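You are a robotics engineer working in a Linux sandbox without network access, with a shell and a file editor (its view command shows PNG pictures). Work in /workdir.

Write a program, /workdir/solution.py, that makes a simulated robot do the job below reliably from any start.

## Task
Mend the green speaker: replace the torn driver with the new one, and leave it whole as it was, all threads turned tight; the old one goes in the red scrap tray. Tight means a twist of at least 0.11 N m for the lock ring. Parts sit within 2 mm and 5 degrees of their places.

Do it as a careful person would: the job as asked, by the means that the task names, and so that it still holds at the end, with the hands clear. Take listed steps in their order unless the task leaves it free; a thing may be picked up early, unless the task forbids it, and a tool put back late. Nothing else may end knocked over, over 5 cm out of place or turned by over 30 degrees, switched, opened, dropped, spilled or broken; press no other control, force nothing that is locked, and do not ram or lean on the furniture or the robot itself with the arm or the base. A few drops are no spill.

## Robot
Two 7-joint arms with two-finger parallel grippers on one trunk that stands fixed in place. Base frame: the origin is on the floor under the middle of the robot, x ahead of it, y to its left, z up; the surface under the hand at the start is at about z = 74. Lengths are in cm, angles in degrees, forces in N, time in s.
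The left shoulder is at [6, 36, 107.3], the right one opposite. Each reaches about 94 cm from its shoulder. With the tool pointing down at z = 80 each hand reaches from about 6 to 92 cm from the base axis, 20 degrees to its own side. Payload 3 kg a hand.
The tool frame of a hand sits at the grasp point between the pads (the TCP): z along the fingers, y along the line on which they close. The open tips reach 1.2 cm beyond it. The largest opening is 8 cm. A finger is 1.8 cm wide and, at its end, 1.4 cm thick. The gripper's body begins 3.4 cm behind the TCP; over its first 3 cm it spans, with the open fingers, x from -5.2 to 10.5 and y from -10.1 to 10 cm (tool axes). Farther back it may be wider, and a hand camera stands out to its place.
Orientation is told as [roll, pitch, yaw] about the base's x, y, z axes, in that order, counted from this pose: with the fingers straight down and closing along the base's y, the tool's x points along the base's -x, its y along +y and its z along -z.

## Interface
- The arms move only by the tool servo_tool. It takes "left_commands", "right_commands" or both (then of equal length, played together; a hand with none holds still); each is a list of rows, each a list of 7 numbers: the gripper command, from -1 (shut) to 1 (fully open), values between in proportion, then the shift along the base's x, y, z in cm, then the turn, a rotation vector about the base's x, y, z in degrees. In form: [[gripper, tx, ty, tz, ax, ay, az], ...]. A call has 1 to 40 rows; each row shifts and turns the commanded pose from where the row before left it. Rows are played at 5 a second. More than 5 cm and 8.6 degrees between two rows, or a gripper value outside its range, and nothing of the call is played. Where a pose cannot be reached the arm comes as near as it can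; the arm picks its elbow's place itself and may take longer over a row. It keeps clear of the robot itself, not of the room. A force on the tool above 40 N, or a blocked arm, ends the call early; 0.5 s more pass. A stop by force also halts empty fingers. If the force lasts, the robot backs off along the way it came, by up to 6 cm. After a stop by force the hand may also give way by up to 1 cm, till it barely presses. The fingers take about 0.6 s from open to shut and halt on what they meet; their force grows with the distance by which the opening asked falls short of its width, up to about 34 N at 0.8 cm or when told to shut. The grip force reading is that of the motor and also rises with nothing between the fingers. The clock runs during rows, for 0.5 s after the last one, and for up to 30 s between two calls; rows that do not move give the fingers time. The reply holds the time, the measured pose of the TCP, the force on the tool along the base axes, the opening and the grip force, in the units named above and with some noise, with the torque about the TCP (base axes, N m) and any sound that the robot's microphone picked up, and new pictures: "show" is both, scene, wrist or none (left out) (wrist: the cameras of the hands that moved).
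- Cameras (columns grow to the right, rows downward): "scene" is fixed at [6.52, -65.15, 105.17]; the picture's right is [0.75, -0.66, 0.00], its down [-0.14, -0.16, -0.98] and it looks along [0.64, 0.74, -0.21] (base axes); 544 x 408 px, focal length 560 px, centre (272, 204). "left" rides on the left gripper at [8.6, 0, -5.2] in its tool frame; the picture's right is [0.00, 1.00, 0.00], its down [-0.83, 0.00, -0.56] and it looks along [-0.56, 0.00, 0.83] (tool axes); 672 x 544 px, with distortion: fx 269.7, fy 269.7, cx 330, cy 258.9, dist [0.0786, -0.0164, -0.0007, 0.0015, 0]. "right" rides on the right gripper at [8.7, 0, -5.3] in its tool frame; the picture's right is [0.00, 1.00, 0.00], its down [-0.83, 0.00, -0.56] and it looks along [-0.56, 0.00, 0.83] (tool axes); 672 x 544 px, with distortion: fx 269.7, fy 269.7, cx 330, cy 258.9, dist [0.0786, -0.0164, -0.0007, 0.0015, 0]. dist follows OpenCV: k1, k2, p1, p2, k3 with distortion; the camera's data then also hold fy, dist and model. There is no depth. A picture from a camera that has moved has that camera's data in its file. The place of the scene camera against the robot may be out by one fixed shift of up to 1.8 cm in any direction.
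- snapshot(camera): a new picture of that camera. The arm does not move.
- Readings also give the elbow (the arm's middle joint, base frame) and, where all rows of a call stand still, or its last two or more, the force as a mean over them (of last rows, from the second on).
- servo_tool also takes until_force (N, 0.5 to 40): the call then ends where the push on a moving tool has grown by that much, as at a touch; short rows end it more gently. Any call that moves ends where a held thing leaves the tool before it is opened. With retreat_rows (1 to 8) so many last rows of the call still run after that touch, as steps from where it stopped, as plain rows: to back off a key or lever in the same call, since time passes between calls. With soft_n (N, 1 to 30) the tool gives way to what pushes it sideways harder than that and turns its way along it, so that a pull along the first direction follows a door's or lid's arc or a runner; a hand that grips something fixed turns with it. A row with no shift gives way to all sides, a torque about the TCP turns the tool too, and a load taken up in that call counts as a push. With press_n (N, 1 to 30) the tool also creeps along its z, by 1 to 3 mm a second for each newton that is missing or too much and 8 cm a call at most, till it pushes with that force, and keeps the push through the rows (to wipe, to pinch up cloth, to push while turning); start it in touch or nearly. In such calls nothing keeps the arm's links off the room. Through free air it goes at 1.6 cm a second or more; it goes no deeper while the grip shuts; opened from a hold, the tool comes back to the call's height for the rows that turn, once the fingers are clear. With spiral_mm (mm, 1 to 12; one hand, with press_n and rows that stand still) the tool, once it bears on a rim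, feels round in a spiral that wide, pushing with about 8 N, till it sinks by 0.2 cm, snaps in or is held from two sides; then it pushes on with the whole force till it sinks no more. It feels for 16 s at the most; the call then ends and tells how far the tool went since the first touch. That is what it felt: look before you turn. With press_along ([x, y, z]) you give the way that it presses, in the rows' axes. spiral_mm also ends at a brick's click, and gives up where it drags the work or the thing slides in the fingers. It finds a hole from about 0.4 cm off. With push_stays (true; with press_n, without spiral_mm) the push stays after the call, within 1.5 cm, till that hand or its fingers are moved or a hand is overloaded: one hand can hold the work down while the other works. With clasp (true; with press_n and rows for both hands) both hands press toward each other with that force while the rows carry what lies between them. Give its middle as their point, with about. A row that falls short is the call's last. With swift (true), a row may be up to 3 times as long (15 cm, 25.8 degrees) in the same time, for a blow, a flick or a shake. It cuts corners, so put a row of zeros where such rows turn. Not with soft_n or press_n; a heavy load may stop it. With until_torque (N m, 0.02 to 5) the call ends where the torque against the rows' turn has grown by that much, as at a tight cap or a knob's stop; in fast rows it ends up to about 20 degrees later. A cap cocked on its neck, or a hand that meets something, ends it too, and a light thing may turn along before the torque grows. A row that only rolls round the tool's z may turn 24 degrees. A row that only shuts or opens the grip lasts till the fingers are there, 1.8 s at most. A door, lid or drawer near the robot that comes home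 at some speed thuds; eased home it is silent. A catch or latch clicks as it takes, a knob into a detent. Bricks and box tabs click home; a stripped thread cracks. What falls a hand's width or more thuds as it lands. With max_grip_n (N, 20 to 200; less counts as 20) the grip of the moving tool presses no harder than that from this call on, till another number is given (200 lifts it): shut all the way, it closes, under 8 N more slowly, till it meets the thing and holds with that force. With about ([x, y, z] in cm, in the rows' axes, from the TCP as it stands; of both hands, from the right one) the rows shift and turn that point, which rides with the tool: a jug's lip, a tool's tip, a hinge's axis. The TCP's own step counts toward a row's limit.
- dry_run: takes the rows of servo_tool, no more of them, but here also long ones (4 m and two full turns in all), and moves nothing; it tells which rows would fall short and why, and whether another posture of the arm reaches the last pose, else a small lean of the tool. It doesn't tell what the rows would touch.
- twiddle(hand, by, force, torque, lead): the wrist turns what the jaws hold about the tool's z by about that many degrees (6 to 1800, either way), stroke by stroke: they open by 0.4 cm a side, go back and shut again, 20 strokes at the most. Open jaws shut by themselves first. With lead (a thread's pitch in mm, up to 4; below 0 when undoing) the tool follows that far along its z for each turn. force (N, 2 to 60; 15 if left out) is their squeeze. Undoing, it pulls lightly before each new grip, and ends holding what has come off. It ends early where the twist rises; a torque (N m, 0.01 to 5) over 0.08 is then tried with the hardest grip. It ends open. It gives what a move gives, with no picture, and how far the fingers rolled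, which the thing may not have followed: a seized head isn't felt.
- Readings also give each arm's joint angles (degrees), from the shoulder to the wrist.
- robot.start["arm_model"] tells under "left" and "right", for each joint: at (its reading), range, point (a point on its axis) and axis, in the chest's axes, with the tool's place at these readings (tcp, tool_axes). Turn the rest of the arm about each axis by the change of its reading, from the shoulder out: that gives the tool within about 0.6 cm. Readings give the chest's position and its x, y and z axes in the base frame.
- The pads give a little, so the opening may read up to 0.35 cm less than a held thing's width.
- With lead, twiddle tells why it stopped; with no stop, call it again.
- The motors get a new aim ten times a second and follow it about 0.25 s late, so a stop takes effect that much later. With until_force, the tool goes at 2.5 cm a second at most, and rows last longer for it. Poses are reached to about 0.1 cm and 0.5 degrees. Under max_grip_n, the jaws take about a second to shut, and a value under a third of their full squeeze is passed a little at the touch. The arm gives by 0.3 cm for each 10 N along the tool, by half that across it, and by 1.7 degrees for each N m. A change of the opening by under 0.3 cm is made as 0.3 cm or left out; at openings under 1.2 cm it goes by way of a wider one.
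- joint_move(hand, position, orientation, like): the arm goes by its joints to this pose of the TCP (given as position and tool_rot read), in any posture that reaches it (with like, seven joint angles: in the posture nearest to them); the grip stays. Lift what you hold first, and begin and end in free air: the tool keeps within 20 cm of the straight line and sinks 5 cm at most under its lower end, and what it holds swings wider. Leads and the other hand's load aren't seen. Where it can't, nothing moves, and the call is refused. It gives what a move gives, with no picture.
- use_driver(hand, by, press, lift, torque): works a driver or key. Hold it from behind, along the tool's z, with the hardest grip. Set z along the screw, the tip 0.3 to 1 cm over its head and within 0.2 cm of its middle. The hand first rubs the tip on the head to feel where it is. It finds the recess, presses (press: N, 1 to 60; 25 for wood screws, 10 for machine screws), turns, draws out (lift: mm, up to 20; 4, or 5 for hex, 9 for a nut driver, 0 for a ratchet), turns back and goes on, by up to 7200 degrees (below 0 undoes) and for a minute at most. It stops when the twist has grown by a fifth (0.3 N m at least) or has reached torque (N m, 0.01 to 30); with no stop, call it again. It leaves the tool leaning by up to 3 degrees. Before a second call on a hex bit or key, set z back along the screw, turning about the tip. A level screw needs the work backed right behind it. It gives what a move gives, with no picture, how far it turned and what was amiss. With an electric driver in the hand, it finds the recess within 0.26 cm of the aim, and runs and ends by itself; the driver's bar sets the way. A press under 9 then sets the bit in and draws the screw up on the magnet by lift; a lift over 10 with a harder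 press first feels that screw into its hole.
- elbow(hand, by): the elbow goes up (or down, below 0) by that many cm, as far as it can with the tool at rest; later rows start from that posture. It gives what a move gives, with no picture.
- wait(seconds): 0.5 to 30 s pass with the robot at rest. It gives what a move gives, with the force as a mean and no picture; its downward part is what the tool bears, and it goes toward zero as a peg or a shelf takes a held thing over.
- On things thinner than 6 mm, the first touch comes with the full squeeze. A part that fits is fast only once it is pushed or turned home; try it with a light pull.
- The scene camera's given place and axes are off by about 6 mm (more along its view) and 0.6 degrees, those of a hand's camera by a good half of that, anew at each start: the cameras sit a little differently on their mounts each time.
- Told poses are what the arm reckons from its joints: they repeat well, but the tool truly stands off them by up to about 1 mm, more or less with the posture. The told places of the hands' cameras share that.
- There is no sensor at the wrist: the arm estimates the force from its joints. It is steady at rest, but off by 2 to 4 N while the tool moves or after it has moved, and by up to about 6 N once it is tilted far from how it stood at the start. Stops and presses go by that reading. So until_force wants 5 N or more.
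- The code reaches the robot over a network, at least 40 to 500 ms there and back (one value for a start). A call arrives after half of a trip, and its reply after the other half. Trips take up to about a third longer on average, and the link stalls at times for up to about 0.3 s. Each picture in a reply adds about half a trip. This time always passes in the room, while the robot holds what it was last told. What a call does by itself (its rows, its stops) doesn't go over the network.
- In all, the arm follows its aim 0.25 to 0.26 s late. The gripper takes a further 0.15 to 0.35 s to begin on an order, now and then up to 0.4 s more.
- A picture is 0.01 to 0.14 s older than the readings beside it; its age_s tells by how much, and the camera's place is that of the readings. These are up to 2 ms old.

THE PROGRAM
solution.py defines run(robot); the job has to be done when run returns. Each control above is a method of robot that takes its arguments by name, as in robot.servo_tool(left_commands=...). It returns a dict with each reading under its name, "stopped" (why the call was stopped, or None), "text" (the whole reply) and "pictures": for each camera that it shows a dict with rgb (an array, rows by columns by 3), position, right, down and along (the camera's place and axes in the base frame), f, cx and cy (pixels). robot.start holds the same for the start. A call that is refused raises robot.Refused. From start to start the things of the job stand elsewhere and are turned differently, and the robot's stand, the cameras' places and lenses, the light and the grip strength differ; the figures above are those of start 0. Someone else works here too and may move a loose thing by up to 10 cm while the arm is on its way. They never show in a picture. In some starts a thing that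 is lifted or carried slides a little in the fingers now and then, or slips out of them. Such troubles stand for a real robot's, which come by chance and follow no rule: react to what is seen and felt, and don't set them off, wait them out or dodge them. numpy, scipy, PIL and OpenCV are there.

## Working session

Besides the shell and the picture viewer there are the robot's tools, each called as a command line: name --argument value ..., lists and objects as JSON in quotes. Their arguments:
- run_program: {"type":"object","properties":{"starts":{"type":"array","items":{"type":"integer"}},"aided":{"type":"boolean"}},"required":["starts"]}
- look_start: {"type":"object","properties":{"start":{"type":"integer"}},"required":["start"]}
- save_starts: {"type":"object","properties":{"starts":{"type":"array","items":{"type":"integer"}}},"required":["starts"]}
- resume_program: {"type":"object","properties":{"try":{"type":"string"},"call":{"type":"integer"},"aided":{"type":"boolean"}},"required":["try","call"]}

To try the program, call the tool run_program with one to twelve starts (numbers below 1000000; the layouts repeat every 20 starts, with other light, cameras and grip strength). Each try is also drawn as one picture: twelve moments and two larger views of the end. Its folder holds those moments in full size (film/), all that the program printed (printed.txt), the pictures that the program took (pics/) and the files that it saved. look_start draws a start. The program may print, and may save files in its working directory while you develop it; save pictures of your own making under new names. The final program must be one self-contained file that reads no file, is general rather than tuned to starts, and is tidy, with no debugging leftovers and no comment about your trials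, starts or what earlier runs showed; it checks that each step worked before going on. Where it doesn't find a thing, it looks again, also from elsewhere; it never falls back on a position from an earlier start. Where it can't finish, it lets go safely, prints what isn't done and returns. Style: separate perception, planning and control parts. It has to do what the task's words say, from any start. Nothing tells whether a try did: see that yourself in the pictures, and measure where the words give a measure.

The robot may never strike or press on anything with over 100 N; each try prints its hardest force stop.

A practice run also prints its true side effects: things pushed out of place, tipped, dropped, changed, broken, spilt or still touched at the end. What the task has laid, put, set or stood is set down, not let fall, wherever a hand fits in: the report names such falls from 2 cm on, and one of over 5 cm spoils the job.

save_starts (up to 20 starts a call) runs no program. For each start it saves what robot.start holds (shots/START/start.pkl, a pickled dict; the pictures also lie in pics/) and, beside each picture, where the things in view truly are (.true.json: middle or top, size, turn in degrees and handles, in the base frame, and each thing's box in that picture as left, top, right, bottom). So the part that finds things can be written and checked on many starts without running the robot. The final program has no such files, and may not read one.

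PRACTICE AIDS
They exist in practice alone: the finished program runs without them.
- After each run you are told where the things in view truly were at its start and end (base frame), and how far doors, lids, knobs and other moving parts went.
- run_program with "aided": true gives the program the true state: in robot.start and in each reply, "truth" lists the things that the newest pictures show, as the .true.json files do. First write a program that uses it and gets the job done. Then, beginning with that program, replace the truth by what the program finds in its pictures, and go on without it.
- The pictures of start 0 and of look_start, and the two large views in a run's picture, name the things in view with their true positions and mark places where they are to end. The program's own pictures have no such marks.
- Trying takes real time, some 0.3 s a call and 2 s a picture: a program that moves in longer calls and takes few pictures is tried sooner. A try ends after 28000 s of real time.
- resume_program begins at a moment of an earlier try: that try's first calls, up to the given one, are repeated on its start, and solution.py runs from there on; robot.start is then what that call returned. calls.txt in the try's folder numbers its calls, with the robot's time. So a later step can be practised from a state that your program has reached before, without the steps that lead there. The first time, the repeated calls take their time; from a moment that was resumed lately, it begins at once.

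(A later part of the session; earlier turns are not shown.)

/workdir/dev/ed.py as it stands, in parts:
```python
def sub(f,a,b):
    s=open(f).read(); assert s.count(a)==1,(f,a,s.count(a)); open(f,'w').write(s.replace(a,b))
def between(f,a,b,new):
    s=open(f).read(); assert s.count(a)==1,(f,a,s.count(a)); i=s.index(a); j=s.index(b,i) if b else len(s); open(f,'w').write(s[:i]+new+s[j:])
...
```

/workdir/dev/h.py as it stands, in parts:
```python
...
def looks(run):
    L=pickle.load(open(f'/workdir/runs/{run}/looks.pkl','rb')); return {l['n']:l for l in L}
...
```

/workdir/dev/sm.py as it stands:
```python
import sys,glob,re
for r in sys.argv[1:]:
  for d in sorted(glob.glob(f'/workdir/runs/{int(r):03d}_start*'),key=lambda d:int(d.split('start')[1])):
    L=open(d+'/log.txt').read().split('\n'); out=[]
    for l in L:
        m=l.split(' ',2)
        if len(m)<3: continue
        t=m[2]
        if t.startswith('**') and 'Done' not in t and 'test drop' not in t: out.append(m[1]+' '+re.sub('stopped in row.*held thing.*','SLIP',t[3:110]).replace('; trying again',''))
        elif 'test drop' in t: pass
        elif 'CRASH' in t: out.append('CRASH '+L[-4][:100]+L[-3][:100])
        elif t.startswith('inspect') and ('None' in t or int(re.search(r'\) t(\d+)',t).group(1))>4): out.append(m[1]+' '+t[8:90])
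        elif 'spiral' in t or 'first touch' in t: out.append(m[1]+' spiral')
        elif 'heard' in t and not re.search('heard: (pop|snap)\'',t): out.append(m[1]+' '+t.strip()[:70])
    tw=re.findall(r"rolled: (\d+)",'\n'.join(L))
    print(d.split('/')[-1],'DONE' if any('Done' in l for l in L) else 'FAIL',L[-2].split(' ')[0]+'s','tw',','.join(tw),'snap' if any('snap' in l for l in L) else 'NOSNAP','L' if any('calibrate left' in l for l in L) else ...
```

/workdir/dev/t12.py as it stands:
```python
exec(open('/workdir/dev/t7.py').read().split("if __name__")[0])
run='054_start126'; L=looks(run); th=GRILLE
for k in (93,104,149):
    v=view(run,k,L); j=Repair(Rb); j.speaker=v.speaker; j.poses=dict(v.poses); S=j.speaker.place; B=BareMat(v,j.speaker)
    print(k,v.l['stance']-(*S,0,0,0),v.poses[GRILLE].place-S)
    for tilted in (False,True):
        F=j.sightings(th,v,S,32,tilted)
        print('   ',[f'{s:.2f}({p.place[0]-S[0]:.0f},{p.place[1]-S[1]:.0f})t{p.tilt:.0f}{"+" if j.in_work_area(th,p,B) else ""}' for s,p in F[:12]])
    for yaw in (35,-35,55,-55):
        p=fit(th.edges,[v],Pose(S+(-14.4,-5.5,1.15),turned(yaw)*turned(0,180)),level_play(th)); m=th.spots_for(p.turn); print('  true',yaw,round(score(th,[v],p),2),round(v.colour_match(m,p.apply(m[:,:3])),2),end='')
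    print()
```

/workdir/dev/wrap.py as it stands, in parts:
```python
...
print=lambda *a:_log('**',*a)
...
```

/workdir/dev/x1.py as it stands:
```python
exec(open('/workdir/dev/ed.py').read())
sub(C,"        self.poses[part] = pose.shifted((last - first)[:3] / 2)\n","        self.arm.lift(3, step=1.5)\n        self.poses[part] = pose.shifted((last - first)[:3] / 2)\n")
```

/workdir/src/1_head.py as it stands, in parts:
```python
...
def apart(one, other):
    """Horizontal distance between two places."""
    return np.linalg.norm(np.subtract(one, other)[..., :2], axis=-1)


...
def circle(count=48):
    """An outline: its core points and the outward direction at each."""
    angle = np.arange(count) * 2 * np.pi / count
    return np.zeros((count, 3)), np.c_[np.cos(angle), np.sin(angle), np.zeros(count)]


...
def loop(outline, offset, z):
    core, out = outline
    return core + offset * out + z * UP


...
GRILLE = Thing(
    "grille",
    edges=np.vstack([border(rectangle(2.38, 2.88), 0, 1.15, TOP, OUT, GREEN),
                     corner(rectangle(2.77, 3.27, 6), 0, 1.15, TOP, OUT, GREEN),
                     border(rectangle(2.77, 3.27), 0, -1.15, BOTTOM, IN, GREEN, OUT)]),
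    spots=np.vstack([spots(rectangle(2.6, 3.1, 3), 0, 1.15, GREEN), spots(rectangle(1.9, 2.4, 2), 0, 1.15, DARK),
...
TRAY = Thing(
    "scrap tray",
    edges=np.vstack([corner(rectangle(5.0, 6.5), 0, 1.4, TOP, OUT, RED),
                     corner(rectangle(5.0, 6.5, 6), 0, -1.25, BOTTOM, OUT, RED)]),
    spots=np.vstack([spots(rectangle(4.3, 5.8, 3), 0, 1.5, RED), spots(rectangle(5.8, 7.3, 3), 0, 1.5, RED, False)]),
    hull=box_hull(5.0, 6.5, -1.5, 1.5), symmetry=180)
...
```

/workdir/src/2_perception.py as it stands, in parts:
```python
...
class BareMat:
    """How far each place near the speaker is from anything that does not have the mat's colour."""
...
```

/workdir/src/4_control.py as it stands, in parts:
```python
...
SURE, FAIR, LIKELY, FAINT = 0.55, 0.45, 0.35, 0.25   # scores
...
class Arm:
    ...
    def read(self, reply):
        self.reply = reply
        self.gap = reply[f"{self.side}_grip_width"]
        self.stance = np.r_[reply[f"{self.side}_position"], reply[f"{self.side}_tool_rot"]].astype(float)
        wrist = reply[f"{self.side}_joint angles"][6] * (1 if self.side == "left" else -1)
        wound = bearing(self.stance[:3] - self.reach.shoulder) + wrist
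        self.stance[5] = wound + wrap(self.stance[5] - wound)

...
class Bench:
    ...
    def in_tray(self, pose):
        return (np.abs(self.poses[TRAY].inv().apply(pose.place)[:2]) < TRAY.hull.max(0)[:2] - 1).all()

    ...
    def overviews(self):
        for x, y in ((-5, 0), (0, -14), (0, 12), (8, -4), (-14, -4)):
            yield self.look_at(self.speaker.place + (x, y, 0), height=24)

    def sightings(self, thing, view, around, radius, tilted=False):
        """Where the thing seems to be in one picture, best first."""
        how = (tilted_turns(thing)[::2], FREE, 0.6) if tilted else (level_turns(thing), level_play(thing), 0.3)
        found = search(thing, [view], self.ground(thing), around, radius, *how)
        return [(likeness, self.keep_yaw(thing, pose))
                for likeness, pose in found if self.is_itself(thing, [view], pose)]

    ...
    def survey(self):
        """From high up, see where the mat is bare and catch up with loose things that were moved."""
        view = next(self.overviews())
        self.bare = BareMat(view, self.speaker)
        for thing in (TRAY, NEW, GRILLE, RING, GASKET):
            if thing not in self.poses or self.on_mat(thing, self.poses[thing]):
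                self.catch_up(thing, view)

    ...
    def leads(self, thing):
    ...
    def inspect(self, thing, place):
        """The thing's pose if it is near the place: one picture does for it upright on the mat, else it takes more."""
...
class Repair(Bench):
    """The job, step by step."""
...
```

```bash
cd /workdir && sed -n 1,370p src/4_control.py
```

```text
# ======================================================================================================
# Control
# ======================================================================================================

REST = {"left": np.array([40.0, 48.0, 108.0, 0.0, 0.0, 0.0]), "right": np.array([40.0, -44.0, 106.0, 0.0, 0.0, 0.0])}
FULL_GAP = 8.0
STILL = [0.0] * 6
SURE, FAIR, LIKELY, FAINT = 0.55, 0.45, 0.35, 0.25   # scores
TIGHT = 0.25   # N m, well over the 0.11 that is asked for
TRIES = 12


class Mishap(Exception):
    """A step went wrong in a way that another try may mend."""


class Unfinished(Exception):
    """The job cannot go on."""


class Arm:
    """One arm with its gripper and camera."""

    def __init__(self, robot, side):
        self.robot, self.side = robot, side
        shoulder = np.array(robot.start["chest position"]) + (6.0, 36.0 if side == "left" else -36.0, 0.0)
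        self.reach = Reach(side, shoulder, [])
        self.mount = np.zeros(6)
        self.command = 1.0
        self.read(robot.start)

    def read(self, reply):
        self.reply = reply
        self.gap = reply[f"{self.side}_grip_width"]
        self.stance = np.r_[reply[f"{self.side}_position"], reply[f"{self.side}_tool_rot"]].astype(float)
        wrist = reply[f"{self.side}_joint angles"][6] * (1 if self.side == "left" else -1)
        wound = bearing(self.stance[:3] - self.reach.shoulder) + wrist
        self.stance[5] = wound + wrap(self.stance[5] - wound)

    @property
    def pose(self):
        return hand_pose(self.stance)

    @property
    def height(self):
        return self.stance[2]

    def heard(self, sound):
        return sound in self.reply["text"]

    def play(self, rows, **options):
        """Play rows of shifts and turns; True if they were stopped."""
        for first in range(0, len(rows), 40):
            commands = [[self.command, *map(float, row)] for row in rows[first:first + 40]]
            self.read(self.robot.servo_tool(**{f"{self.side}_commands": commands}, **options))
            if "left the tool" in (self.reply["stopped"] or ""):
                self.command = grip_command(self.gap)
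            if self.reply["stopped"]:
                return True
        return False

    def move(self, goal, step=3.0, **options):
        """Go straight to a stance; an arm that lags near the end of its reach gets a second, slower go."""
        for pace in (1.0, 0.3):
            change = goal - self.stance
            if np.linalg.norm(change[:3]) < 0.1 and np.abs(change[3:]).max() < 0.7:
                return
            count = int(np.ceil(max(np.linalg.norm(change[:3]) / step, np.abs(change[3:]).sum() / 8) / pace))
            turns = [hand_pose(stance).turn for stance in np.linspace(self.stance, goal, count + 1)]
            rows = [[*change[:3] / count, *(b * a.inv()).as_rotvec(degrees=True)] for a, b in zip(turns, turns[1:])]
            if self.play(rows + [STILL], **options):
                raise Mishap(self.reply["stopped"])
            if np.linalg.norm((goal - self.stance)[:3]) < 0.8:
                return
        raise Mishap("the arm fell short of its goal")

    def lift(self, height, step=3.0, **options):
        self.move(raised(self.stance, height), step, **options)

    def lower_to(self, goal):
        self.move(goal, 0.5, until_force=12)

    def settle(self, goal):
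        """Trim away what a free move has left between the hand and its goal."""
        for _ in range(4):
            shift = (goal - self.stance)[:3]
            turn = (hand_pose(goal).turn * self.pose.turn.inv()).as_rotvec(degrees=True)
            if apart(shift, 0) < 0.035 and abs(shift[2]) < 0.07 and np.linalg.norm(turn) < 0.5:
                return
            if np.linalg.norm(shift) > 1 or np.linalg.norm(turn) > 5 or self.play([[*shift, *turn], STILL]):
                raise Mishap("the hand does not settle")

    def feel_down(self, lowest, force):
        """Go down slowly till the force grows by so much; True if it did."""
        count = int(np.ceil((self.height - lowest) / 0.1))
        return count > 0 and self.play([[0, 0, (lowest - self.height) / count, 0, 0, 0]] * count, until_force=force)

    def touch(self, expected, force=6, beyond=0.6):
        """Feel down to about an expected height; a stop well above it is tried again, as the force reading drifts."""
        for _ in range(2):
            if not self.feel_down(expected - beyond, force) or self.height < expected + 0.3:
                break

    def fingers(self, gap):
        if grip_command(gap) != self.command:
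            self.command = grip_command(gap)
            self.play([STILL] * 2)

    def holds(self, part):
        return self.command == -1 and any(-min(0.3, width / 2) < self.gap - width < 0.35 for width in part.widths)

    def twiddle(self, **options):
        """Turn the ring stroke by stroke; gives the robot's account of why it ended."""
        self.read(self.robot.twiddle(hand=self.side, force=20, **options))
        self.command = None
        return self.reply["text"]

    def look(self):
        picture = self.robot.snapshot(camera=self.side)["pictures"][self.side]
        return View(picture, self.mount, self.pose, self.gap)


def grip_command(gap):
    return float(np.clip(2 * gap / FULL_GAP - 1, -1, 1))


def shifted(stance, shift):
    return stance + (*shift, 0, 0, 0)


def raised(stance, height):
    return shifted(stance, height * UP)


class Bench:
    """The two arms and what is known of the things: moves the hands round them and keeps track of them."""

    def __init__(self, robot):
        self.arms = {side: Arm(robot, side) for side in ("right", "left")}
        self.arm = self.arms["right"]
        self.calibrated = set()
        self.speaker = None
        self.poses = {}
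        self.load = self.hold = None   # the part in the hand, and its pose in the hand's frame
        self.bare = None

    # ---- what is known

    @property
    def square(self):
        return self.speaker.yaw

    def ground(self, *without):
        poses = [(thing, pose) for thing, pose in self.poses.items() if thing not in (*without, self.load)]
        return Ground(self.speaker.place, self.speaker, poses)

    def seat(self, part):
        return self.speaker.shifted(part.seat * UP)

    def on_axis(self, part, pose):
        """Whether the part lies level on its seat or a little over it."""
        seat = self.seat(part)
        return (apart(pose.place, seat.place) < 0.35 and -0.3 < pose.place[2] - seat.place[2] < 0.75 and pose.tilt < 8
                and (not part.symmetry or abs(wrap(pose.yaw - seat.yaw, part.symmetry)) < 5))

    def seated(self, part, pose):
        off = pose.place - self.seat(part).place
        return self.on_axis(part, pose) and apart(off, 0) < 0.15 and abs(off[2]) < 0.14 and pose.tilt < 3

    def on_mat(self, part, pose):
        return pose.tilt < 6 and abs(pose.place[2] - part.foot - self.speaker.place[2]) < 0.3

    def can_rest(self, thing, pose, ground):
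        """Rule out what only looks like the thing: the empty neck, say, or a drawing on the leaflet."""
        hull = pose.apply(thing.hull)
        in_neck = thing in DRIVERS and apart(pose.place, self.speaker.place) < 1
        if in_neck and pose.place[2] < self.seat(thing).place[2] - 0.3:
            return False
        return hull[:, 2].min() > self.speaker.place[2] - 0.6 and ground.headroom(hull, 0.5) < 0.7

    def in_tray(self, pose):
        return (np.abs(self.poses[TRAY].inv().apply(pose.place)[:2]) < TRAY.hull.max(0)[:2] - 1).all()

    # ---- moving

    @contextmanager
    def aiming_at(self, goal):
        """Keep the goal in mind as a setback if the hand does not get there, unless a slip is to blame."""
        try:
            yield
        except Mishap:
            if not self.load or self.arm.holds(self.load):
                self.arm.reach.setbacks.append(goal)
            raise

    def travel(self, goal):
        arm = self.arm
        load = [self.hold.apply(self.load.hull)] if self.load else []
        points = np.vstack([HAND_BODY, finger_points(arm.gap), *load])
        hub = arm.reach.drawn_in(self.speaker.place, EASY_REACH)
        above, *stops = route(arm.stance, goal, arm.reach, hub, self.ground(), points)
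        with self.aiming_at(goal):
            arm.move(above, 1.0 if self.load else 3.0)
            for stop in stops:
                arm.move(stop, 2.0 if self.load else 3.0)
            arm.lower_to(goal)

    def use(self, side):
        """Work on with this arm, the other out of its way."""
        arm = self.arms[side]
        if arm is not self.arm:
            self.withdraw()
            arm.read(self.arm.reply)
            self.arm = arm
            arm.move(arm.reach.viewpoint(self.speaker.place, self.square, 24))
        if side not in self.calibrated:
            stations = ((0, 0, 11), (0, 20, 16), (-90, 0, 9))
            self.calibrate(FIXTURE_EDGES, self.speaker, (0.1, 0.1, 0.1, 0, 0, 0.5), stations)

    def withdraw(self):
        self.travel(self.arm.reach.viewpoint(self.arm.reach.drawn_in(self.speaker.place, EASY_REACH), 0, 24))
        self.arm.move(REST[self.arm.side])

    # ---- looking

    def look_at(self, target, yaw=0.0, height=6.5):
        self.travel(self.arm.reach.viewpoint(target, self.square + yaw, height))
        self.arm.fingers(FULL_GAP)
        return self.arm.look()

    def calibrate(self, edges, pose, play, stations):
        """Find how the camera sits on the hand from pictures of one target; stations are (yaw, pitch, height)."""
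        arm, views = self.arm, []
        for yaw, pitch, height in stations:
            stance = arm.reach.viewpoint(pose.place, self.square + yaw, height)
            stance[4] = pitch
            if pitch:
                stance[:3] = arm.reach.drawn_in(stance[:3], EASY_REACH)
            self.travel(stance)
            views.append(arm.look())
        pose = fit(edges, views, pose, play, MOUNT_PLAY, (14, 10, 6, 4, 2.5))
        if support(edges, views, pose) < LIKELY:
            raise Mishap("the camera's calibration does not fit its pictures")
        arm.mount = views[0].mount
        self.calibrated.add(arm.side)
        return pose

    def find_speaker(self):
        """Find the grille from high up, then measure it and the right camera's mount together."""
        right, left = self.arms["right"], self.arms["left"]
        left.move(REST["left"])
        right.read(left.reply)
        for x, y, yaw in ((56, -8, 0), (54, 10, 15), (54, -26, -10), (42, -8, 0), (66, -8, 0)):
            right.move(np.array([x, y, 102, 0, 0, yaw], float))
            centre = np.array([x + 8, y, NOMINAL_TABLE])
            table = Ground(centre + (GRILLE.seat - GRILLE.foot) * UP)
            play = (2.0, 2.0, 2.0, 0.0, 0.0, 15.0)
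            for likeness, pose in search(GRILLE, [right.look()], table, centre, 26, upright_turns(GRILLE), play):
                if likeness < SURE or abs(pose.place[2] - GRILLE.seat - NOMINAL_TABLE) > 3:
                    continue
                self.place_speaker(pose)
                try:
                    stations = ((0, 0, 12), (0, 20, 12), (90, 0, 9), (180, 0, 9), (0, 0, 6))
                    self.place_speaker(self.calibrate(GRILLE.edges, self.poses[GRILLE], play, stations))
                    return
                except Mishap:
                    right.move(np.r_[right.stance[:2], 102, 0, 0, 0])
        raise Unfinished("the speaker is not to be seen")

    def place_speaker(self, grille):
        self.speaker = Pose(grille.place - GRILLE.seat * UP, turned(wrap(grille.yaw, 180)))
        self.poses = {part: self.seat(part) for part in (TORN, GASKET, RING, GRILLE)}

    def overviews(self):
        for x, y in ((-5, 0), (0, -14), (0, 12), (8, -4), (-14, -4)):
            yield self.look_at(self.speaker.place + (x, y, 0), height=24)

    def sightings(self, thing, view, around, radius, tilted=False):
        """Where the thing seems to be in one picture, best first."""
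        how = (tilted_turns(thing)[::2], FREE, 0.6) if tilted else (level_turns(thing), level_play(thing), 0.3)
        found = search(thing, [view], self.ground(thing), around, radius, *how)
        return [(likeness, self.keep_yaw(thing, pose))
                for likeness, pose in found if self.is_itself(thing, [view], pose)]

    def is_itself(self, thing, views, pose):
        """Tell the two drivers apart: by the face if a picture shows it, else by where the other one is."""
        if thing not in DRIVERS:
            return True
        facing = [view for view in views if unit(view.origin - pose.place) @ pose.axis > 0.6]
        if facing:
            return (np.mean([looks_torn(view, pose) for view in facing]) >= 0.5) == (thing is TORN)
        other = self.poses.get(NEW if thing is TORN else TORN)
        return not other or apart(pose.place, other.place) > 2.5

    def keep_yaw(self, thing, pose):
        """Of the turns that look alike, the one nearest to how the thing last stood."""
        if not thing.symmetry or thing not in self.poses:
            return pose
        alike = (pose.turn, pose.turn * turned(180))
        return Pose(pose.place, min(alike, key=lambda turn: (turn * self.poses[thing].turn.inv()).magnitude()))

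    def survey(self):
        """From high up, see where the mat is bare and catch up with loose things that were moved."""
        view = next(self.overviews())
        self.bare = BareMat(view, self.speaker)
        for thing in (TRAY, NEW, GRILLE, RING, GASKET):
            if thing not in self.poses or self.on_mat(thing, self.poses[thing]):
                self.catch_up(thing, view)

    def catch_up(self, thing, view, enough=SURE):
        """Whether the picture shows the thing on the mat, where it was or where someone has moved it."""
        last = self.poses.get(thing)
        if last and score(thing, [view], fit(thing.edges, [view], last, level_play(thing))) > enough:
            return True
        around, radius = (last.place, 13) if last else (self.speaker.place, 30)
        for likeness, pose in self.sightings(thing, view, around, radius)[:1]:
            if likeness > enough and self.on_mat(thing, pose):
                self.poses[thing] = pose
                return True
        return False

    def locate(self, thing):
        """Look closely where the thing was last, then wherever wider looks suggest."""
        self.use(self.arm.side)
        for place in self.leads(thing):
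            pose = self.inspect(thing, place)
            if pose:
                self.poses[thing] = pose
                return pose
        raise Unfinished(f"the {thing.name} is not to be found")

    def leads(self, thing):
        known, tried = thing in self.poses, []
        if known:
            yield self.poses[thing].place
            self.survey()
        for view in self.overviews():
            bare = BareMat(view, self.speaker)
            for tilted in (False, True) if thing.seat and known else (False,):
                hints = [pose for likeness, pose in self.sightings(thing, view, self.speaker.place, 32, tilted)
                         if likeness > FAINT and self.in_work_area(thing, pose, bare)]
                for pose in hints[:2]:
                    if all(apart(pose.place, place) > 4 for place in tried):
                        tried.append(pose.place)
                        yield pose.place

    def in_work_area(self, thing, pose, bare):
        """Whether the thing would be on the clamp, in the tray or next to bare mat."""
        beside = pose.place + loop(circle(), thing.hull[:, 0].max() + 0.7, 0)
        return (apart(pose.place, self.speaker.place) < 9 or TRAY in self.poses and self.in_tray(pose)
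                or bare(beside).any())

    def inspect(self, thing, place):
        """The thing's pose if it is near the place: one picture does for it upright on the mat, else it takes more."""
        ground = self.ground(thing)
        height = 14 if thing is TRAY else 6.5
        target = np.r_[place[:2], max(place[2], ground(place))]
        views = [self.look_at(target, 0, height)]
        on_speaker = thing.seat and apart(place, self.speaker.place) < 3
        if not on_speaker:
            for likeness, pose in self.sightings(thing, views[0], place, 13)[:1]:
                if likeness > SURE and (self.on_mat(thing, pose) or thing is TORN and self.in_tray(pose)):
                    return pose
        views.append(self.look_at(target, 90 if self.arm.side == "right" else -90, height))
        if on_speaker:
            shape = SEATED_DRIVER if thing in DRIVERS else thing
            for rise in (0.0, 0.5):
                pose = self.keep_yaw(thing, fit(shape.edges, views, self.seat(thing).shifted(rise * UP), FREE))
                if (score(shape, views, pose) > SURE and self.on_axis(thing, pose)
                        and self.is_itself(thing, views, pose)):
```

```bash
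cd /workdir && sed -n 371,720p src/4_control.py
```

```text
                    return pose
        views.append(self.look_at(target, -75 if self.arm.side == "right" else 75, height))
        turns = level_turns(thing) + (tilted_turns(thing) if thing.seat else [])
        enough = LIKELY if thing in DRIVERS else FAIR   # a toppled driver shows few edges
        for likeness, pose in search(thing, views, ground, place, 7, turns, FREE):
            if likeness > enough and self.can_rest(thing, pose, ground) and self.is_itself(thing, views, pose):
                return self.keep_yaw(thing, pose)
        return None

    def look_at_load(self):
        """Measure how the part sits in the fingers. A black driver may not show over the black neck."""
        view = self.arm.look()
        pose = fit(self.load.edges, [view], view.hand * self.hold, (0.5, 0.5, 0.3, 10, 10, 5), reaches=(12, 8, 4, 2.5))
        if score(self.load, [view], pose) > SURE:
            self.hold = view.hand.inv() * pose
        elif self.load not in DRIVERS:
            raise Mishap(f"the {self.load.name} has shifted in the fingers")
        return view, view.hand * self.hold


class Repair(Bench):
    """The job, step by step."""

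    def __init__(self, robot):
        super().__init__(robot)
        self.peels = 0
        self.offered = set()   # parts that have been brought to the speaker since what they lie on was last checked
        self.fastened = set()
        self.fastenings = Counter()   # per part, since it came onto its seat

    # ---- taking and setting down

    def plan_grasp(self, part, pose, goals, seating):
        """The side and stance that take the part and can stand it at one of the goals, or None."""
        ground = self.ground(part)
        options = [(cost + (side == "left") * (12 if seating else 3), side, stance) for side, arm in self.arms.items()
                   for cost, stance in grasps(part, pose, arm.reach, ground, self.square) if np.isfinite(cost)]
        limit, best = np.inf, None
        for cost, side, stance in sorted(options, key=lambda option: option[0]):
            hold = hand_pose(stance).inv() * pose
            found = placing(part, hold, goals, self.arms[side].reach, ground, self.square, seating, limit - cost)
            if found:
                limit, best = cost + found[0], (side, stance)
        return best

    def shove(self, part):
        """Push a part that cannot be gripped where it lies a few centimetres on."""
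        pose, ground = self.poses[part], self.ground(part)
        options = [(cost + 3 * (side == "left"), side, first, last) for side, arm in self.arms.items()
                   for cost, first, last in shoves(part, pose, arm.reach, ground, self.speaker)]
        if not options or self.on_axis(part, pose):
            raise Mishap(f"no hand can get at the {part.name}")
        _, side, first, last = min(options, key=lambda option: option[0])
        self.use(side)
        self.arm.reach.setbacks.append(first)
        self.arm.fingers(0)
        self.travel(first)
        self.arm.move(last, 0.3, until_force=12)
        self.arm.lift(3, step=1.5)
        self.poses[part] = pose.shifted((last - first)[:3] / 2)

    def grasp(self, part, goals, seating=False):
        """Shut the fingers on the part where it was just located."""
        pose = self.poses[part]
        if self.on_axis(part, pose):
            pose = Pose(np.r_[self.speaker.place[:2], pose.place[2]], turned(pose.yaw))
        plan = self.plan_grasp(part, pose, goals, seating)
        if not plan:
            self.shove(part)
            raise Mishap(f"the {part.name} had to be pushed free")
        side, stance = plan
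        self.use(side)
        arm = self.arm
        arm.fingers(part.opening)
        self.travel(raised(stance, 4))
        if self.on_mat(part, pose):
            view = arm.look()
            now = fit(part.edges, [view], pose, level_play(part))
            if score(part, [view], now) < LIKELY:
                raise Mishap(f"the {part.name} was moved")
            stance = stance + (*(now.place - pose.place), 0, 0, wrap(now.yaw - pose.yaw) if part.symmetry else 0)
            pose = now
        with self.aiming_at(stance):
            if part is GASKET and pose.tilt < 6:
                self.reach_down_to_gasket(stance, stuck=self.on_axis(part, pose))
            else:
                arm.lower_to(stance)
                arm.settle(stance)
            arm.fingers(0)
            if not arm.holds(part):
                raise Mishap(f"the fingers missed the {part.name}")
        hold = arm.pose.inv() * pose
        self.load, self.hold = part, Pose(hold.place * (1, part is GASKET, 1), hold.turn)

    def reach_down_to_gasket(self, stance, stuck):
        """The gasket is so low that the tips feel for what it lies on."""
        arm = self.arm
        arm.lower_to(raised(stance, 0.7))
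        arm.settle(raised(stance, 0.7))
        arm.touch(stance[2], 5, beyond=0.4)
        if not stuck:
            arm.play([[0, 0, 0.12, 0, 0, 0], STILL])

    def carry(self, goals, seating, clearance):
        """Bring the held part over the best of the goals; gives the stance in which it stands there."""
        found = placing(self.load, self.hold, goals, self.arm.reach, self.ground(), self.square, seating)
        if not found:
            raise Mishap(f"there is no place for the {self.load.name}")
        self.travel(raised(found[1], clearance))
        self.check_load()
        return found[1]

    def check_load(self):
        if not self.arm.holds(self.load):
            raise Mishap(f"the {self.load.name} slipped out")

    def set_down(self, stance):
        arm = self.arm
        with self.aiming_at(stance):
            arm.lower_to(raised(stance, 0.8))
        if self.load is GASKET:
            arm.feel_down(stance[2] + 0.15, 6)
        else:
            arm.touch(stance[2], beyond=1.0)
        self.let_go()

    def let_go(self):
        arm, part, self.load = self.arm, self.load, None
        self.poses[part] = pose = arm.pose * self.hold
        arm.fingers(release_gap(part))
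        if part is GASKET and abs(pose.axis[2]) < 0.7:   # it would stay standing on its rim, so a finger tips it over
            lean = unit(pose.axis * (1, 1, 0)) * (-1 if pose.axis[2] > 0 else 1)
            arm.lower_to(shifted(arm.stance, 2 * lean + 0.3 * UP))
        arm.lift(3, step=1.5)

    def parking(self, part):
        return parking_places(part, self.speaker, self.bare, self.ground(), self.arms["right"].reach)

    def recover(self):
        """After a mishap: set down what is still held, and get the open hand clear."""
        part, arm = self.load, self.arm
        if part and arm.holds(part) and not self.on_axis(part, arm.pose * self.hold):
            with suppress(Mishap):
                self.set_down(self.carry(self.parking(part), False, 1.5))
        if self.load:
            if arm.holds(part):
                arm.feel_down(self.speaker.place[2] + TIP, 6)
            self.poses[part] = self.ground().rest(part, arm.pose * self.hold)
            self.load = None
        arm.fingers(max(arm.gap + 0.8, 1.9))
        arm.play([[0, 0, 0.5, 0, 0, 0]] * 7)

    def persist(self, attempt, part):
        """Make attempts till one finds that its aim is met."""
        for _ in range(TRIES):
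            try:
                if attempt(part):
                    return
            except Mishap as mishap:
                print(f"{part.name}: {mishap}; trying again")
                self.recover()
        raise Unfinished(f"{TRIES} tries with the {part.name} have failed")

    # ---- taking apart

    def take_off(self, part):
        if self.on_mat(part, self.locate(part)):
            return True
        self.park(part)
        return False

    def park(self, part):
        mounted = self.on_axis(part, self.poses[part])
        self.survey()
        goals = self.parking(part)
        self.grasp(part, goals)
        if mounted:
            {GRILLE: self.pull_grille, RING: self.unscrew_ring, GASKET: self.peel_gasket}.get(part, self.check_load)()
        self.set_down(self.carry(goals, False, 1.5))

    def pull_grille(self):
        self.arm.lift(1.0, step=0.1)

    def unscrew_ring(self):
        arm = self.arm
        for _ in range(3):
            account = arm.twiddle(by=-1000, lead=-2)
            arm.fingers(0)
            if "come off" in account:
                arm.lift(1.5, step=0.4, until_force=15)
                return
        raise Mishap("the lock ring does not come off")

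    def peel_gasket(self):
        """The gasket clings to the driver: lift its gripped side first, and put the driver back if it comes along."""
        arm = self.arm
        gripped_at = arm.height
        ahead, sideways = turned(arm.stance[5]).apply(np.eye(3)[:2])
        self.peels += 1
        slide = min(0.1 * self.peels, 0.25) * sideways
        rows = [[*slide / 8, *3 * ahead]] * 8 + [STILL] + [[*(1.3 * UP - slide) / 6, *-4 * ahead]] * 6
        if arm.play(rows, about=(-3.5 * sideways - TIP * UP).tolist()):
            raise Mishap(arm.reply["stopped"])
        self.check_load()
        view, pose = self.look_at_load()
        if hole_is_dark(view, pose):
            arm.settle(shifted(arm.stance, (self.speaker.place - pose.place) * (1, 1, 0)))
            arm.touch(gripped_at, 5, beyond=0.3)
            self.let_go()
            raise Mishap("the driver came up with it")

    def scrap(self, part):
        pose = self.locate(part)
        if TRAY not in self.poses or not self.on_axis(part, pose):
            self.locate(TRAY)
        if self.in_tray(pose):
            return True
        self.survey()
        self.grasp(part, tray_places(self.poses[TRAY]))
        self.carry(tray_places(self.poses[TRAY]), False, 4.0)
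        if not self.catch_up(TRAY, self.arm.look(), LIKELY):
            raise Mishap("the tray is no longer under the hand")
        self.set_down(self.carry(tray_places(self.poses[TRAY]), False, 4.0))
        return False

    # ---- putting together

    def put_on(self, part):
        self.use("right")
        pose = self.locate(part)
        if self.seated(part, pose) and part in self.fastened:
            return True
        self.fastened.discard(part)
        if self.on_axis(part, pose) and self.fastenings[part] < 3:
            if part is not GASKET:
                self.grasp(part, [self.seat(part)], seating=True)
            self.fasten(part)
        elif not self.on_mat(part, pose):
            self.fastenings[part] = 0
            self.park(part)
        elif part in self.offered and part in LIES_ON:
            self.offered.remove(part)
            self.persist(self.put_on, LIES_ON[part])
        else:
            self.grasp(part, [self.seat(part)], seating=True)
            self.offered.add(part)
            self.insert(part)
            self.fasten(part)
        return False

    def fasten(self, part):
        self.fastenings[part] += 1
        {NEW: self.let_go, GASKET: self.press_gasket, RING: self.screw_ring, GRILLE: self.snap_grille}[part]()
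        self.fastened.add(part)

    def insert(self, part):
        """Line the held part up over its seat by sight, and feel it down onto it."""
        arm, seat = self.arm, self.seat(part)
        clearance = {NEW: 2.8, GASKET: 1.2, RING: 1.9, GRILLE: 2.8}[part]
        self.carry([seat], True, clearance)
        _, pose = self.look_at_load()
        if pose.tilt > 10:
            raise Mishap(f"the {part.name} hangs askew in the fingers")
        righting = Rotation.from_rotvec(np.cross(pose.axis, UP)) if pose.tilt > 1.5 else turned(0)
        turn = turned(wrap(seat.yaw - pose.yaw, 180) if part.symmetry else 0) * righting * arm.pose.turn
        angles = turn.as_euler("xyz", degrees=True)
        stance = np.r_[seat.place - turn.apply(self.hold.place), arm.stance[3:] + wrap(angles - arm.stance[3:])]
        over = raised(stance, clearance - 0.5)
        arm.move(over)
        arm.settle(over)
        arm.touch(stance[2] + (0.5 if part is RING else 0.1), 5 if part is GASKET else 7)
        self.check_load()
        if arm.height > stance[2] + (0.9 if part is RING else 0.7) and part is not GASKET:
            arm.play([STILL] * 2, press_n=8, spiral_mm=2.5)
        if arm.height > stance[2] + (0.9 if part is RING else 0.7):
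            raise Mishap(f"the {part.name} catches above its seat")

    def centre_gasket(self):
        """Gasket and flange are equally wide, so the fingers line them up by shutting round both."""
        arm = self.arm
        across = bearing(self.poses[GASKET].place - self.speaker.place) + 90
        stance = np.r_[self.seat(NEW).place + TIP * UP, 0, 0, 45 + wrap(across - 45, 180)]
        arm.fingers(NEW.opening)
        self.travel(stance)
        arm.settle(stance)
        arm.fingers(0)
        arm.fingers(NEW.opening)
        arm.lift(3, step=1.5)

    def press_gasket(self):
        """Push the gasket down round the driver's boss with a tip on either side."""
        arm = self.arm
        if self.load:
            self.let_go()
        else:
            self.centre_gasket()
        top = self.seat(GASKET).place + (GASKET.foot + TIP) * UP
        arm.fingers(2.5)
        stance = np.r_[top, 0, 0, self.square]
        self.travel(raised(stance, 0.8))
        arm.touch(top[2], 10, beyond=0.4)
        arm.lift(2)

    def screw_ring(self):
        arm = self.arm
        for _ in range(3):
            if "torque asked" in arm.twiddle(by=1000, lead=2, torque=TIGHT):
                self.let_go()
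                self.poses[RING] = self.seat(RING)
                return
        raise Mishap("the lock ring does not come tight")

    def snap_grille(self):
        arm = self.arm
        home = arm.height - ((arm.pose * self.hold).place - self.seat(GRILLE).place)[2]
        for force in (25, 36):
            arm.feel_down(home - 1.2, force)
            if arm.heard("snap"):
                break
        self.let_go()

    # ---- the whole job

    def run(self):
        steps = [("take off the grille", self.take_off, GRILLE), ("take off the lock ring", self.take_off, RING),
                 ("take off the gasket", self.take_off, GASKET), ("put the torn driver in the tray", self.scrap, TORN),
                 ("seat the new driver", self.put_on, NEW), ("put the gasket back", self.put_on, GASKET),
                 ("screw the lock ring tight", self.put_on, RING), ("snap the grille on", self.put_on, GRILLE)]
        troubles = (Unfinished, Mishap, self.arm.robot.Refused)
        try:
            self.find_speaker()
            while steps:
                self.persist(*steps[0][1:])
                steps.pop(0)
            print("Done: the speaker is whole with its new driver, and the torn one is in the scrap tray.")
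        except troubles as trouble:
            print(f"Stopped: {trouble}. Not done: {', '.join(name for name, _, _ in steps)}.")
            with suppress(*troubles):
                self.recover()
        if self.speaker:
            try:
                self.withdraw()
            except troubles as trouble:
                print(f"The hand could not be drawn all the way back: {trouble}.")


def run(robot):
    Repair(robot).run()
```

```bash
cd /workdir && cat dev/t7.py | head -60; cat dev/t11.py; python3 dev/t12.py
```

```text
exec(open('/workdir/dev/h.py').read())
class Rb: start=pickle.load(open(sorted(glob.glob('/workdir/shots/0/start.pkl'))[0],'rb'))
def job(run='035_start12',n=125):
    v=view(run,max(k for k in looks(run) if k<=n)); j=Repair(Rb); j.speaker=v.speaker; j.poses=dict(v.poses)
    L=looks(run); k=[k for k in sorted(L) if k<=n+10 and L[k]['stance'][2]>95][-1]; j.bare=BareMat(view(run,k,L),j.speaker); return j
if __name__=='__main__':
  for run in ('035_start12','035_start4'):
    j=job(run); S=j.speaker.place
    for part,xy,tilt,way in [(NEW,(7.2,-2.9),180,0),(NEW,(-8,-8),180,0),(NEW,(-2,-14),67,0),(NEW,(-2,-14),67,90),(NEW,(-2,-14),67,180),(NEW,(8,-8),67,30),(RING,(-2,-14),180,0),(RING,(-2,-14),90,40),(RING,(0,.3),23,40),(NEW,(-2,-14),0,0),(GASKET,(0,1.8),33,90),(GRILLE,(-2,-14),0,0)]:
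        old=j.poses[part]; g=j.ground(part); p=g.rest(part,Pose(S+(*xy,0),turned(way)*turned(0,tilt)*turned(-way))); j.poses[part]=p; t=time.time()
        goals=j.parking(part)
        try:
            side,st=j.plan_grasp(part,p,goals,False) or (_ for _ in ()).throw(Unfinished(str(sorted([(round(c,1),a-(*S,0,0,0),b-(*S,0,0,0)) for c,a,b in shoves(part,p,j.arms['right'].reach,g,j.speaker)],key=lambda o:o[0])[:1]))); hold=hand_pose(st).inv()*p; c,s2=placing(part,hold,goals,j.arms[side].reach,g,j.square,False)
            print(part.name,xy,tilt,way,side,st-(*S,0,0,0),'->',s2-(*S,0,0,0),'tilt %.0f'%(hand_pose(s2)*hold).tilt,'%.1fs'%(time.time()-t))
        except Unfinished as e: print(part.name,xy,tilt,way,e)
        j.poses[part]=old
exec(open('/workdir/dev/t7.py').read().split("if __name__")[0])
import re
n_all=0
for d in sorted(glob.glob('runs/04[4-9]_*')+glob.glob('runs/05*')):
    run=d[5:]; L=looks(run); K=sorted(L)
    for l in open(d+'/log.txt'):
        m=re.search(r'#(\d+) inspect (.*?) \((.*?)\) t(\d+) y\S+ s(\S+)',l)
        if not m: continue
        n=int(m.group(1)); th=BY[m.group(2)]; nx=[k for k in K if k>n]
        if not nx or th.name not in L[nx[0]]['poses']: continue
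        e=L[nx[0]]; poses={BY[k]:Pose(a,Rotation.from_rotvec(b)) for k,(a,b) in e['poses'].items()}; p=poses[th]; S=e['S']
        if np.linalg.norm(p.place-S[0]-eval(m.group(3)))>0.1: continue
        j=Repair(Rb); j.speaker=Pose(S[0],turned(S[1])); j.poses=poses
        if j.on_axis(th,p): continue
        g=j.ground(th); n_all+=1
        ov=[k for k in K if k<=n and L[k]['stance'][2]>95 and L[k]['S']]
        wa=j.in_work_area(th,p,BareMat(view(run,ov[-1],L),j.speaker)) if ov else True
        hr=g.headroom(p.apply(th.hull),0.5)
        if not j.can_rest(th,p,g) or hr>0.4 or not wa: print(run,n,th.name,m.group(3),'t'+m.group(4),'head %.2f'%hr,j.can_rest(th,p,g),wa)
print(n_all)
93 [-5.34 -6.11  9.91 -0.3   0.    0.1 ] [-5.34 -6.12  3.42]
    ['0.27(26,-1)t0+', '0.26(27,-1)t0+', '0.24(26,-0)t180+', '0.22(27,-6)t0+', '0.22(28,-7)t0+', '0.22(28,-7)t0+', '0.11(27,-5)t0+', '0.03(29,12)t180', '0.00(27,11)t180', '0.00(28,14)t180', '0.00(27,12)t180', '0.00(26,12)t180']
    ['0.46(27,11)t158', '0.29(30,11)t145', '0.27(27,11)t145', '0.27(26,-1)t7+', '0.27(31,11)t146', '0.27(26,10)t79', '0.27(21,8)t81+', '0.25(26,-1)t15+', '0.25(27,-7)t14+', '0.23(21,10)t75+', '0.23(26,12)t75', '0.20(21,9)t75+']
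  true 35 0.15 0.7  true -35 0.97 0.8  true 55 0.29 0.6  true -55 0.05 0.55
104 [-5.04 -0.02 24.01  0.   -0.1  -0.1 ] [-5.34 -6.12  3.42]
    ['0.31(32,10)t180', '0.27(27,-1)t0+', '0.20(28,10)t180', '0.19(28,-7)t0+', '0.17(27,-7)t0+', '0.17(28,12)t180', '0.16(28,12)t180', '0.16(30,10)t180', '0.12(32,16)t0', '0.07(26,12)t180', '0.00(29,21)t0', '0.00(27,20)t0']
    ['0.50(28,9)t131', '0.30(34,14)t22', '0.29(25,9)t134+', '0.25(27,-1)t14+', '0.24(-14,-4)t110+', '0.22(26,-1)t3+', '0.21(31,13)t33', '0.20(28,14)t75', '0.20(29,14)t76', '0.20(25,11)t162', '0.17(-13,-6)t77+', '0.15(26,10)t145']
  true 35 0.18 0.73  true -35 1.0 0.8  true 55 0.54 0.68  true -55 0.94 0.8
149 [-14.04  -4.    23.91  -0.1    0.     0.1 ] [-5.34 -6.12  3.42]
    ['1.00(-14,-6)t180', '0.26(27,-1)t0', '0.26(27,-1)t0', '0.26(27,-6)t0+', '0.26(27,-1)t0+', '0.24(28,-7)t0', '0.20(29,12)t180', '0.19(29,12)t180', '0.19(29,12)t180', '0.13(32,11)t180', '0.10(31,-0)t0', '0.04(28,10)t180']
    ['1.00(-15,-5)t175', '0.98(-14,-6)t167', '0.87(-14,-5)t152', '0.73(-15,-5)t172', '0.51(28,10)t129', '0.26(27,-7)t7+', '0.26(27,-6)t16+', '0.26(27,-1)t14+', '0.26(25,-1)t2+', '0.23(32,15)t34', '0.17(32,11)t35', '0.17(-15,-3)t76+']
  true 35 0.27 0.75  true -35 1.0 1.0  true 55 0.46 0.85  true -55 1.0 1.0
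```

```bash
cd /workdir && cat dev/v.py; python3 dev/v.py 3 0.8 054_start126:93,104,149
```

```text
exec(open('/workdir/dev/h.py').read())
ims=[]
for a in sys.argv[3:]:
    run,ns=a.split(':'); L=looks(run)
    for n in ns.split(','):
        k=max(k for k in L if k<=int(n)); v=view(run,k,L); im=np.ascontiguousarray(v.rgb[...,::-1]).astype(np.uint8); cv2.putText(im,f'{run} #{k} {v.l["side"]}',(5,22),0,0.8,(0,255,255),2); ims.append(im)
mont(ims,int(sys.argv[1]),float(sys.argv[2]))
```

View /workdir/view/a.png

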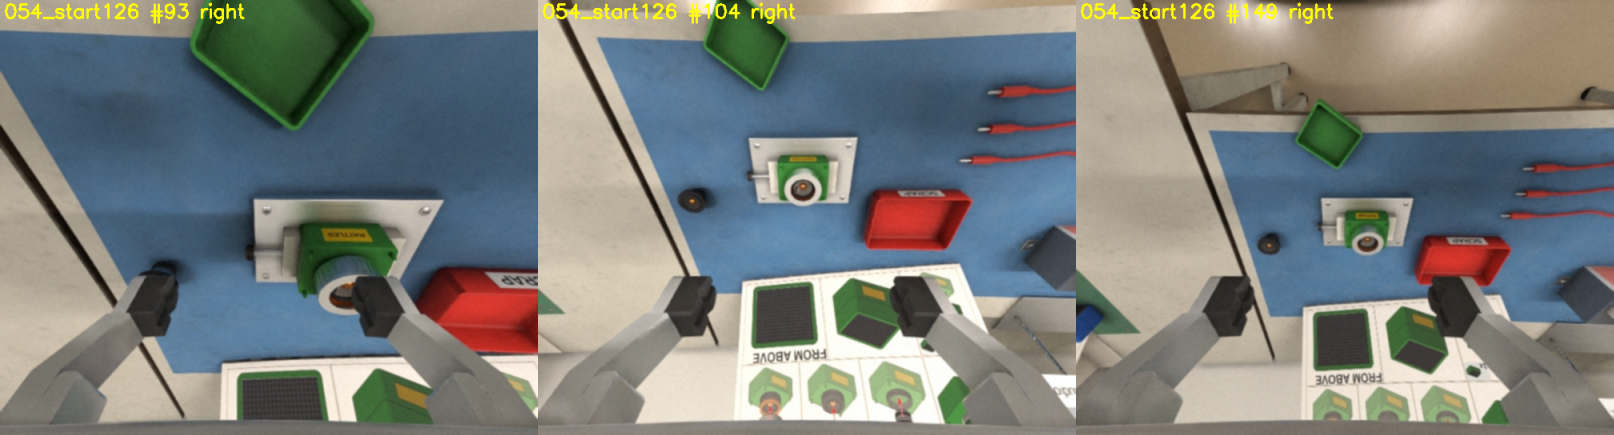

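```bash
cd /workdir && cat > /tmp/e.py <<'EOF'
exec(open('/workdir/dev/ed.py').read())
between(C,"    def leads(self, thing):","    def inspect(self, thing, place):",'''    def leads(self, thing):
        known, tried = thing in self.poses, []
        if known:
            yield self.poses[thing].place
            self.survey()
        sweeps = [(NEAR, False), (FAR, False)] + ([(NEAR, True), (FAR, True)] if thing.seat and known else [])
        for view in self.overviews():
            bare = BareMat(view, self.speaker)
            for sweep in sweeps:
                hints = [pose for likeness, pose in self.sightings(thing, view, self.speaker.place, *sweep)
                         if likeness > SURE or likeness > FAINT and self.in_work_area(thing, pose, bare)]
                for pose in hints[:2]:
                    if all(apart(pose.place, place) > 4 for place in tried):
                        tried.append(pose.place)
                        yield pose.place

    def in_work_area(self, thing, pose, bare):
        """Whether the thing would be near the speaker, in the tray or next to bare mat."""
        beside = pose.place + loop(circle(), thing.hull[:, 0].max() + 1.5, 0)
        return (apart(pose.place, self.speaker.place) < NEAR or TRAY in self.poses and self.in_tray(pose)
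                or bare(beside).any())

''')
sub(C,"TRIES = 12\n","TRIES = 12\nNEAR, FAR = 17.0, 32.0   # from the speaker, when a thing is searched for\n")
sub(C,"(self.speaker.place, 30)","(self.speaker.place, FAR)")
EOF
python3 /tmp/e.py; sed -n '/def leads/,/def inspect/p' src/4_control.py; ./mk.sh dev
cat > dev/t12.py <<'EOF'
exec(open('/workdir/dev/t7.py').read().split("if __name__")[0])
run='054_start126'; L=looks(run); th=GRILLE
for k in (93,104,149):
    v=view(run,k,L); j=Repair(Rb); j.speaker=v.speaker; j.poses=dict(v.poses); S=j.speaker.place; B=BareMat(v,j.speaker)
    print(k,v.l['stance']-(*S,0,0,0),v.poses[GRILLE].place-S)
    for ar,rad,tilted in ((v.poses[GRILLE].place,13,False),(S,17,False),(S,32,False),(S,17,True)):
        t=time.time(); F=j.sightings(th,v,ar,rad,tilted)
        print('   ',rad,tilted,'%.1fs'%(time.time()-t),[f'{s:.2f}({p.place[0]-S[0]:.0f},{p.place[1]-S[1]:.0f})t{p.tilt:.0f}{"+" if j.in_work_area(th,p,B) else ""}' for s,p in F[:6]])
EOF
python3 dev/t12.py; python3 dev/sm.py 054_start126 2>/dev/null | sed 's/ | true [^;]*//g' | head -30; grep -n "inspect\|Mishap\|mishap" runs/054_start126/log.txt | head -20
```

```text
    def leads(self, thing):
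        known, tried = thing in self.poses, []
        if known:
            yield self.poses[thing].place
            self.survey()
        sweeps = [(NEAR, False), (FAR, False)] + ([(NEAR, True), (FAR, True)] if thing.seat and known else [])
        for view in self.overviews():
            bare = BareMat(view, self.speaker)
            for sweep in sweeps:
                hints = [pose for likeness, pose in self.sightings(thing, view, self.speaker.place, *sweep)
                         if likeness > SURE or likeness > FAINT and self.in_work_area(thing, pose, bare)]
                for pose in hints[:2]:
                    if all(apart(pose.place, place) > 4 for place in tried):
                        tried.append(pose.place)
                        yield pose.place

    def in_work_area(self, thing, pose, bare):
        """Whether the thing would be near the speaker, in the tray or next to bare mat."""
        beside = pose.place + loop(circle(), thing.hull[:, 0].max() + 1.5, 0)
        return (apart(pose.place, self.speaker.place) < NEAR or TRAY in self.poses and self.in_tray(pose)
                or bare(beside).any())

    def inspect(self, thing, place):
1529 solution.py
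93 [-5.34 -6.11  9.91 -0.3   0.    0.1 ] [-5.34 -6.12  3.42]
    13 False 0.8s ['0.97(-14,-6)t180+', '0.29(-14,-5)t0+', '0.06(-5,-3)t180+', '0.02(-6,-1)t180+', '0.01(-11,-5)t180+', '0.01(-4,-3)t0+']
    17 False 0.7s ['0.97(-14,-6)t180+', '0.29(-14,-5)t0+', '0.22(-15,-6)t180+', '0.13(-5,-3)t180+', '0.03(-4,1)t180+', '0.02(-5,-3)t0+']
    32 False 1.9s ['0.27(26,-1)t0+', '0.26(27,-1)t0+', '0.24(26,-0)t180+', '0.22(27,-6)t0+', '0.22(28,-7)t0+', '0.22(28,-7)t0+']
    17 True 2.0s ['0.63(-14,-6)t174+', '0.14(-13,-6)t159+', '0.12(-14,-4)t134+', '0.11(6,1)t41+', '0.07(-5,-1)t165+', '0.07(-5,-1)t133+']
104 [-5.04 -0.02 24.01  0.   -0.1  -0.1 ] [-5.34 -6.12  3.42]
    13 False 0.8s ['1.00(-14,-6)t180+', '0.25(-14,-6)t0+', '0.12(-14,-5)t0+', '0.11(-13,-4)t180+', '0.10(-13,-5)t180+', '0.07(-5,1)t180+']
    17 False 0.6s ['0.54(-15,-6)t180+', '0.37(-3,0)t180+', '0.25(-14,-6)t0+', '0.11(-14,-5)t0+', '0.10(-15,-5)t0+', '0.09(-13,-6)t180+']
    32 False 1.8s ['0.31(32,10)t180', '0.27(27,-1)t0+', '0.20(28,10)t180', '0.19(28,-7)t0+', '0.17(27,-7)t0+', '0.17(28,12)t180']
    17 True 2.2s ['1.00(-14,-6)t160+', '0.92(-14,-5)t175+', '0.85(-14,-6)t140+', '0.62(-14,-6)t162+', '0.58(-14,-6)t155+', '0.54(-14,-5)t1+']
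149 [-14.04  -4.    23.91  -0.1    0.     0.1 ] [-5.34 -6.12  3.42]
    13 False 0.8s ['1.00(-14,-6)t180+', '0.55(-14,-6)t0+', '0.16(-14,-6)t180+', '0.16(-14,-6)t180+', '0.16(-16,-5)t0+', '0.13(-15,-7)t0+']
    17 False 0.7s ['1.00(-14,-6)t180+', '1.00(-14,-6)t180+', '0.55(-14,-6)t0+', '0.42(-14,-5)t180+', '0.17(-14,-5)t0+', '0.09(-14,-6)t180+']
    32 False 1.4s ['1.00(-14,-6)t180+', '0.26(27,-1)t0+', '0.26(27,-1)t0+', '0.26(27,-6)t0+', '0.26(27,-1)t0+', '0.24(28,-7)t0+']
    17 True 2.0s ['1.00(-15,-5)t175+', '0.98(-14,-6)t167+', '0.87(-14,-5)t152+', '0.83(-15,-6)t169+', '0.73(-15,-5)t172+', '0.71(-16,-5)t102+']
2:34 #23 inspect grille (-0.01,-0.02,4.94) t0 y0 s1.00 | true (0.0,0.0,5.0) t0
7:73 #44 inspect grille (-12.36,0.12,1.13) t180 y178 s0.95 | true (0.0,0.1,7.8) t0
11:141 #73 inspect grille (-8.95,-12.07,2.72) t90 y117 s0.89 | true (-8.9,-12.1,2.8) t90
15:212 #101 inspect grille None | true (-14.4,-5.5,1.1) t180
16:246 #112 inspect grille None | true (-14.4,-5.5,1.1) t180
17:284 #123 inspect grille None | true (-14.4,-5.5,1.1) t180
18:321 #135 inspect grille None | true (-14.4,-5.5,1.1) t180
19:354 #143 inspect grille None | true (-14.4,-5.5,1.1) t180
```

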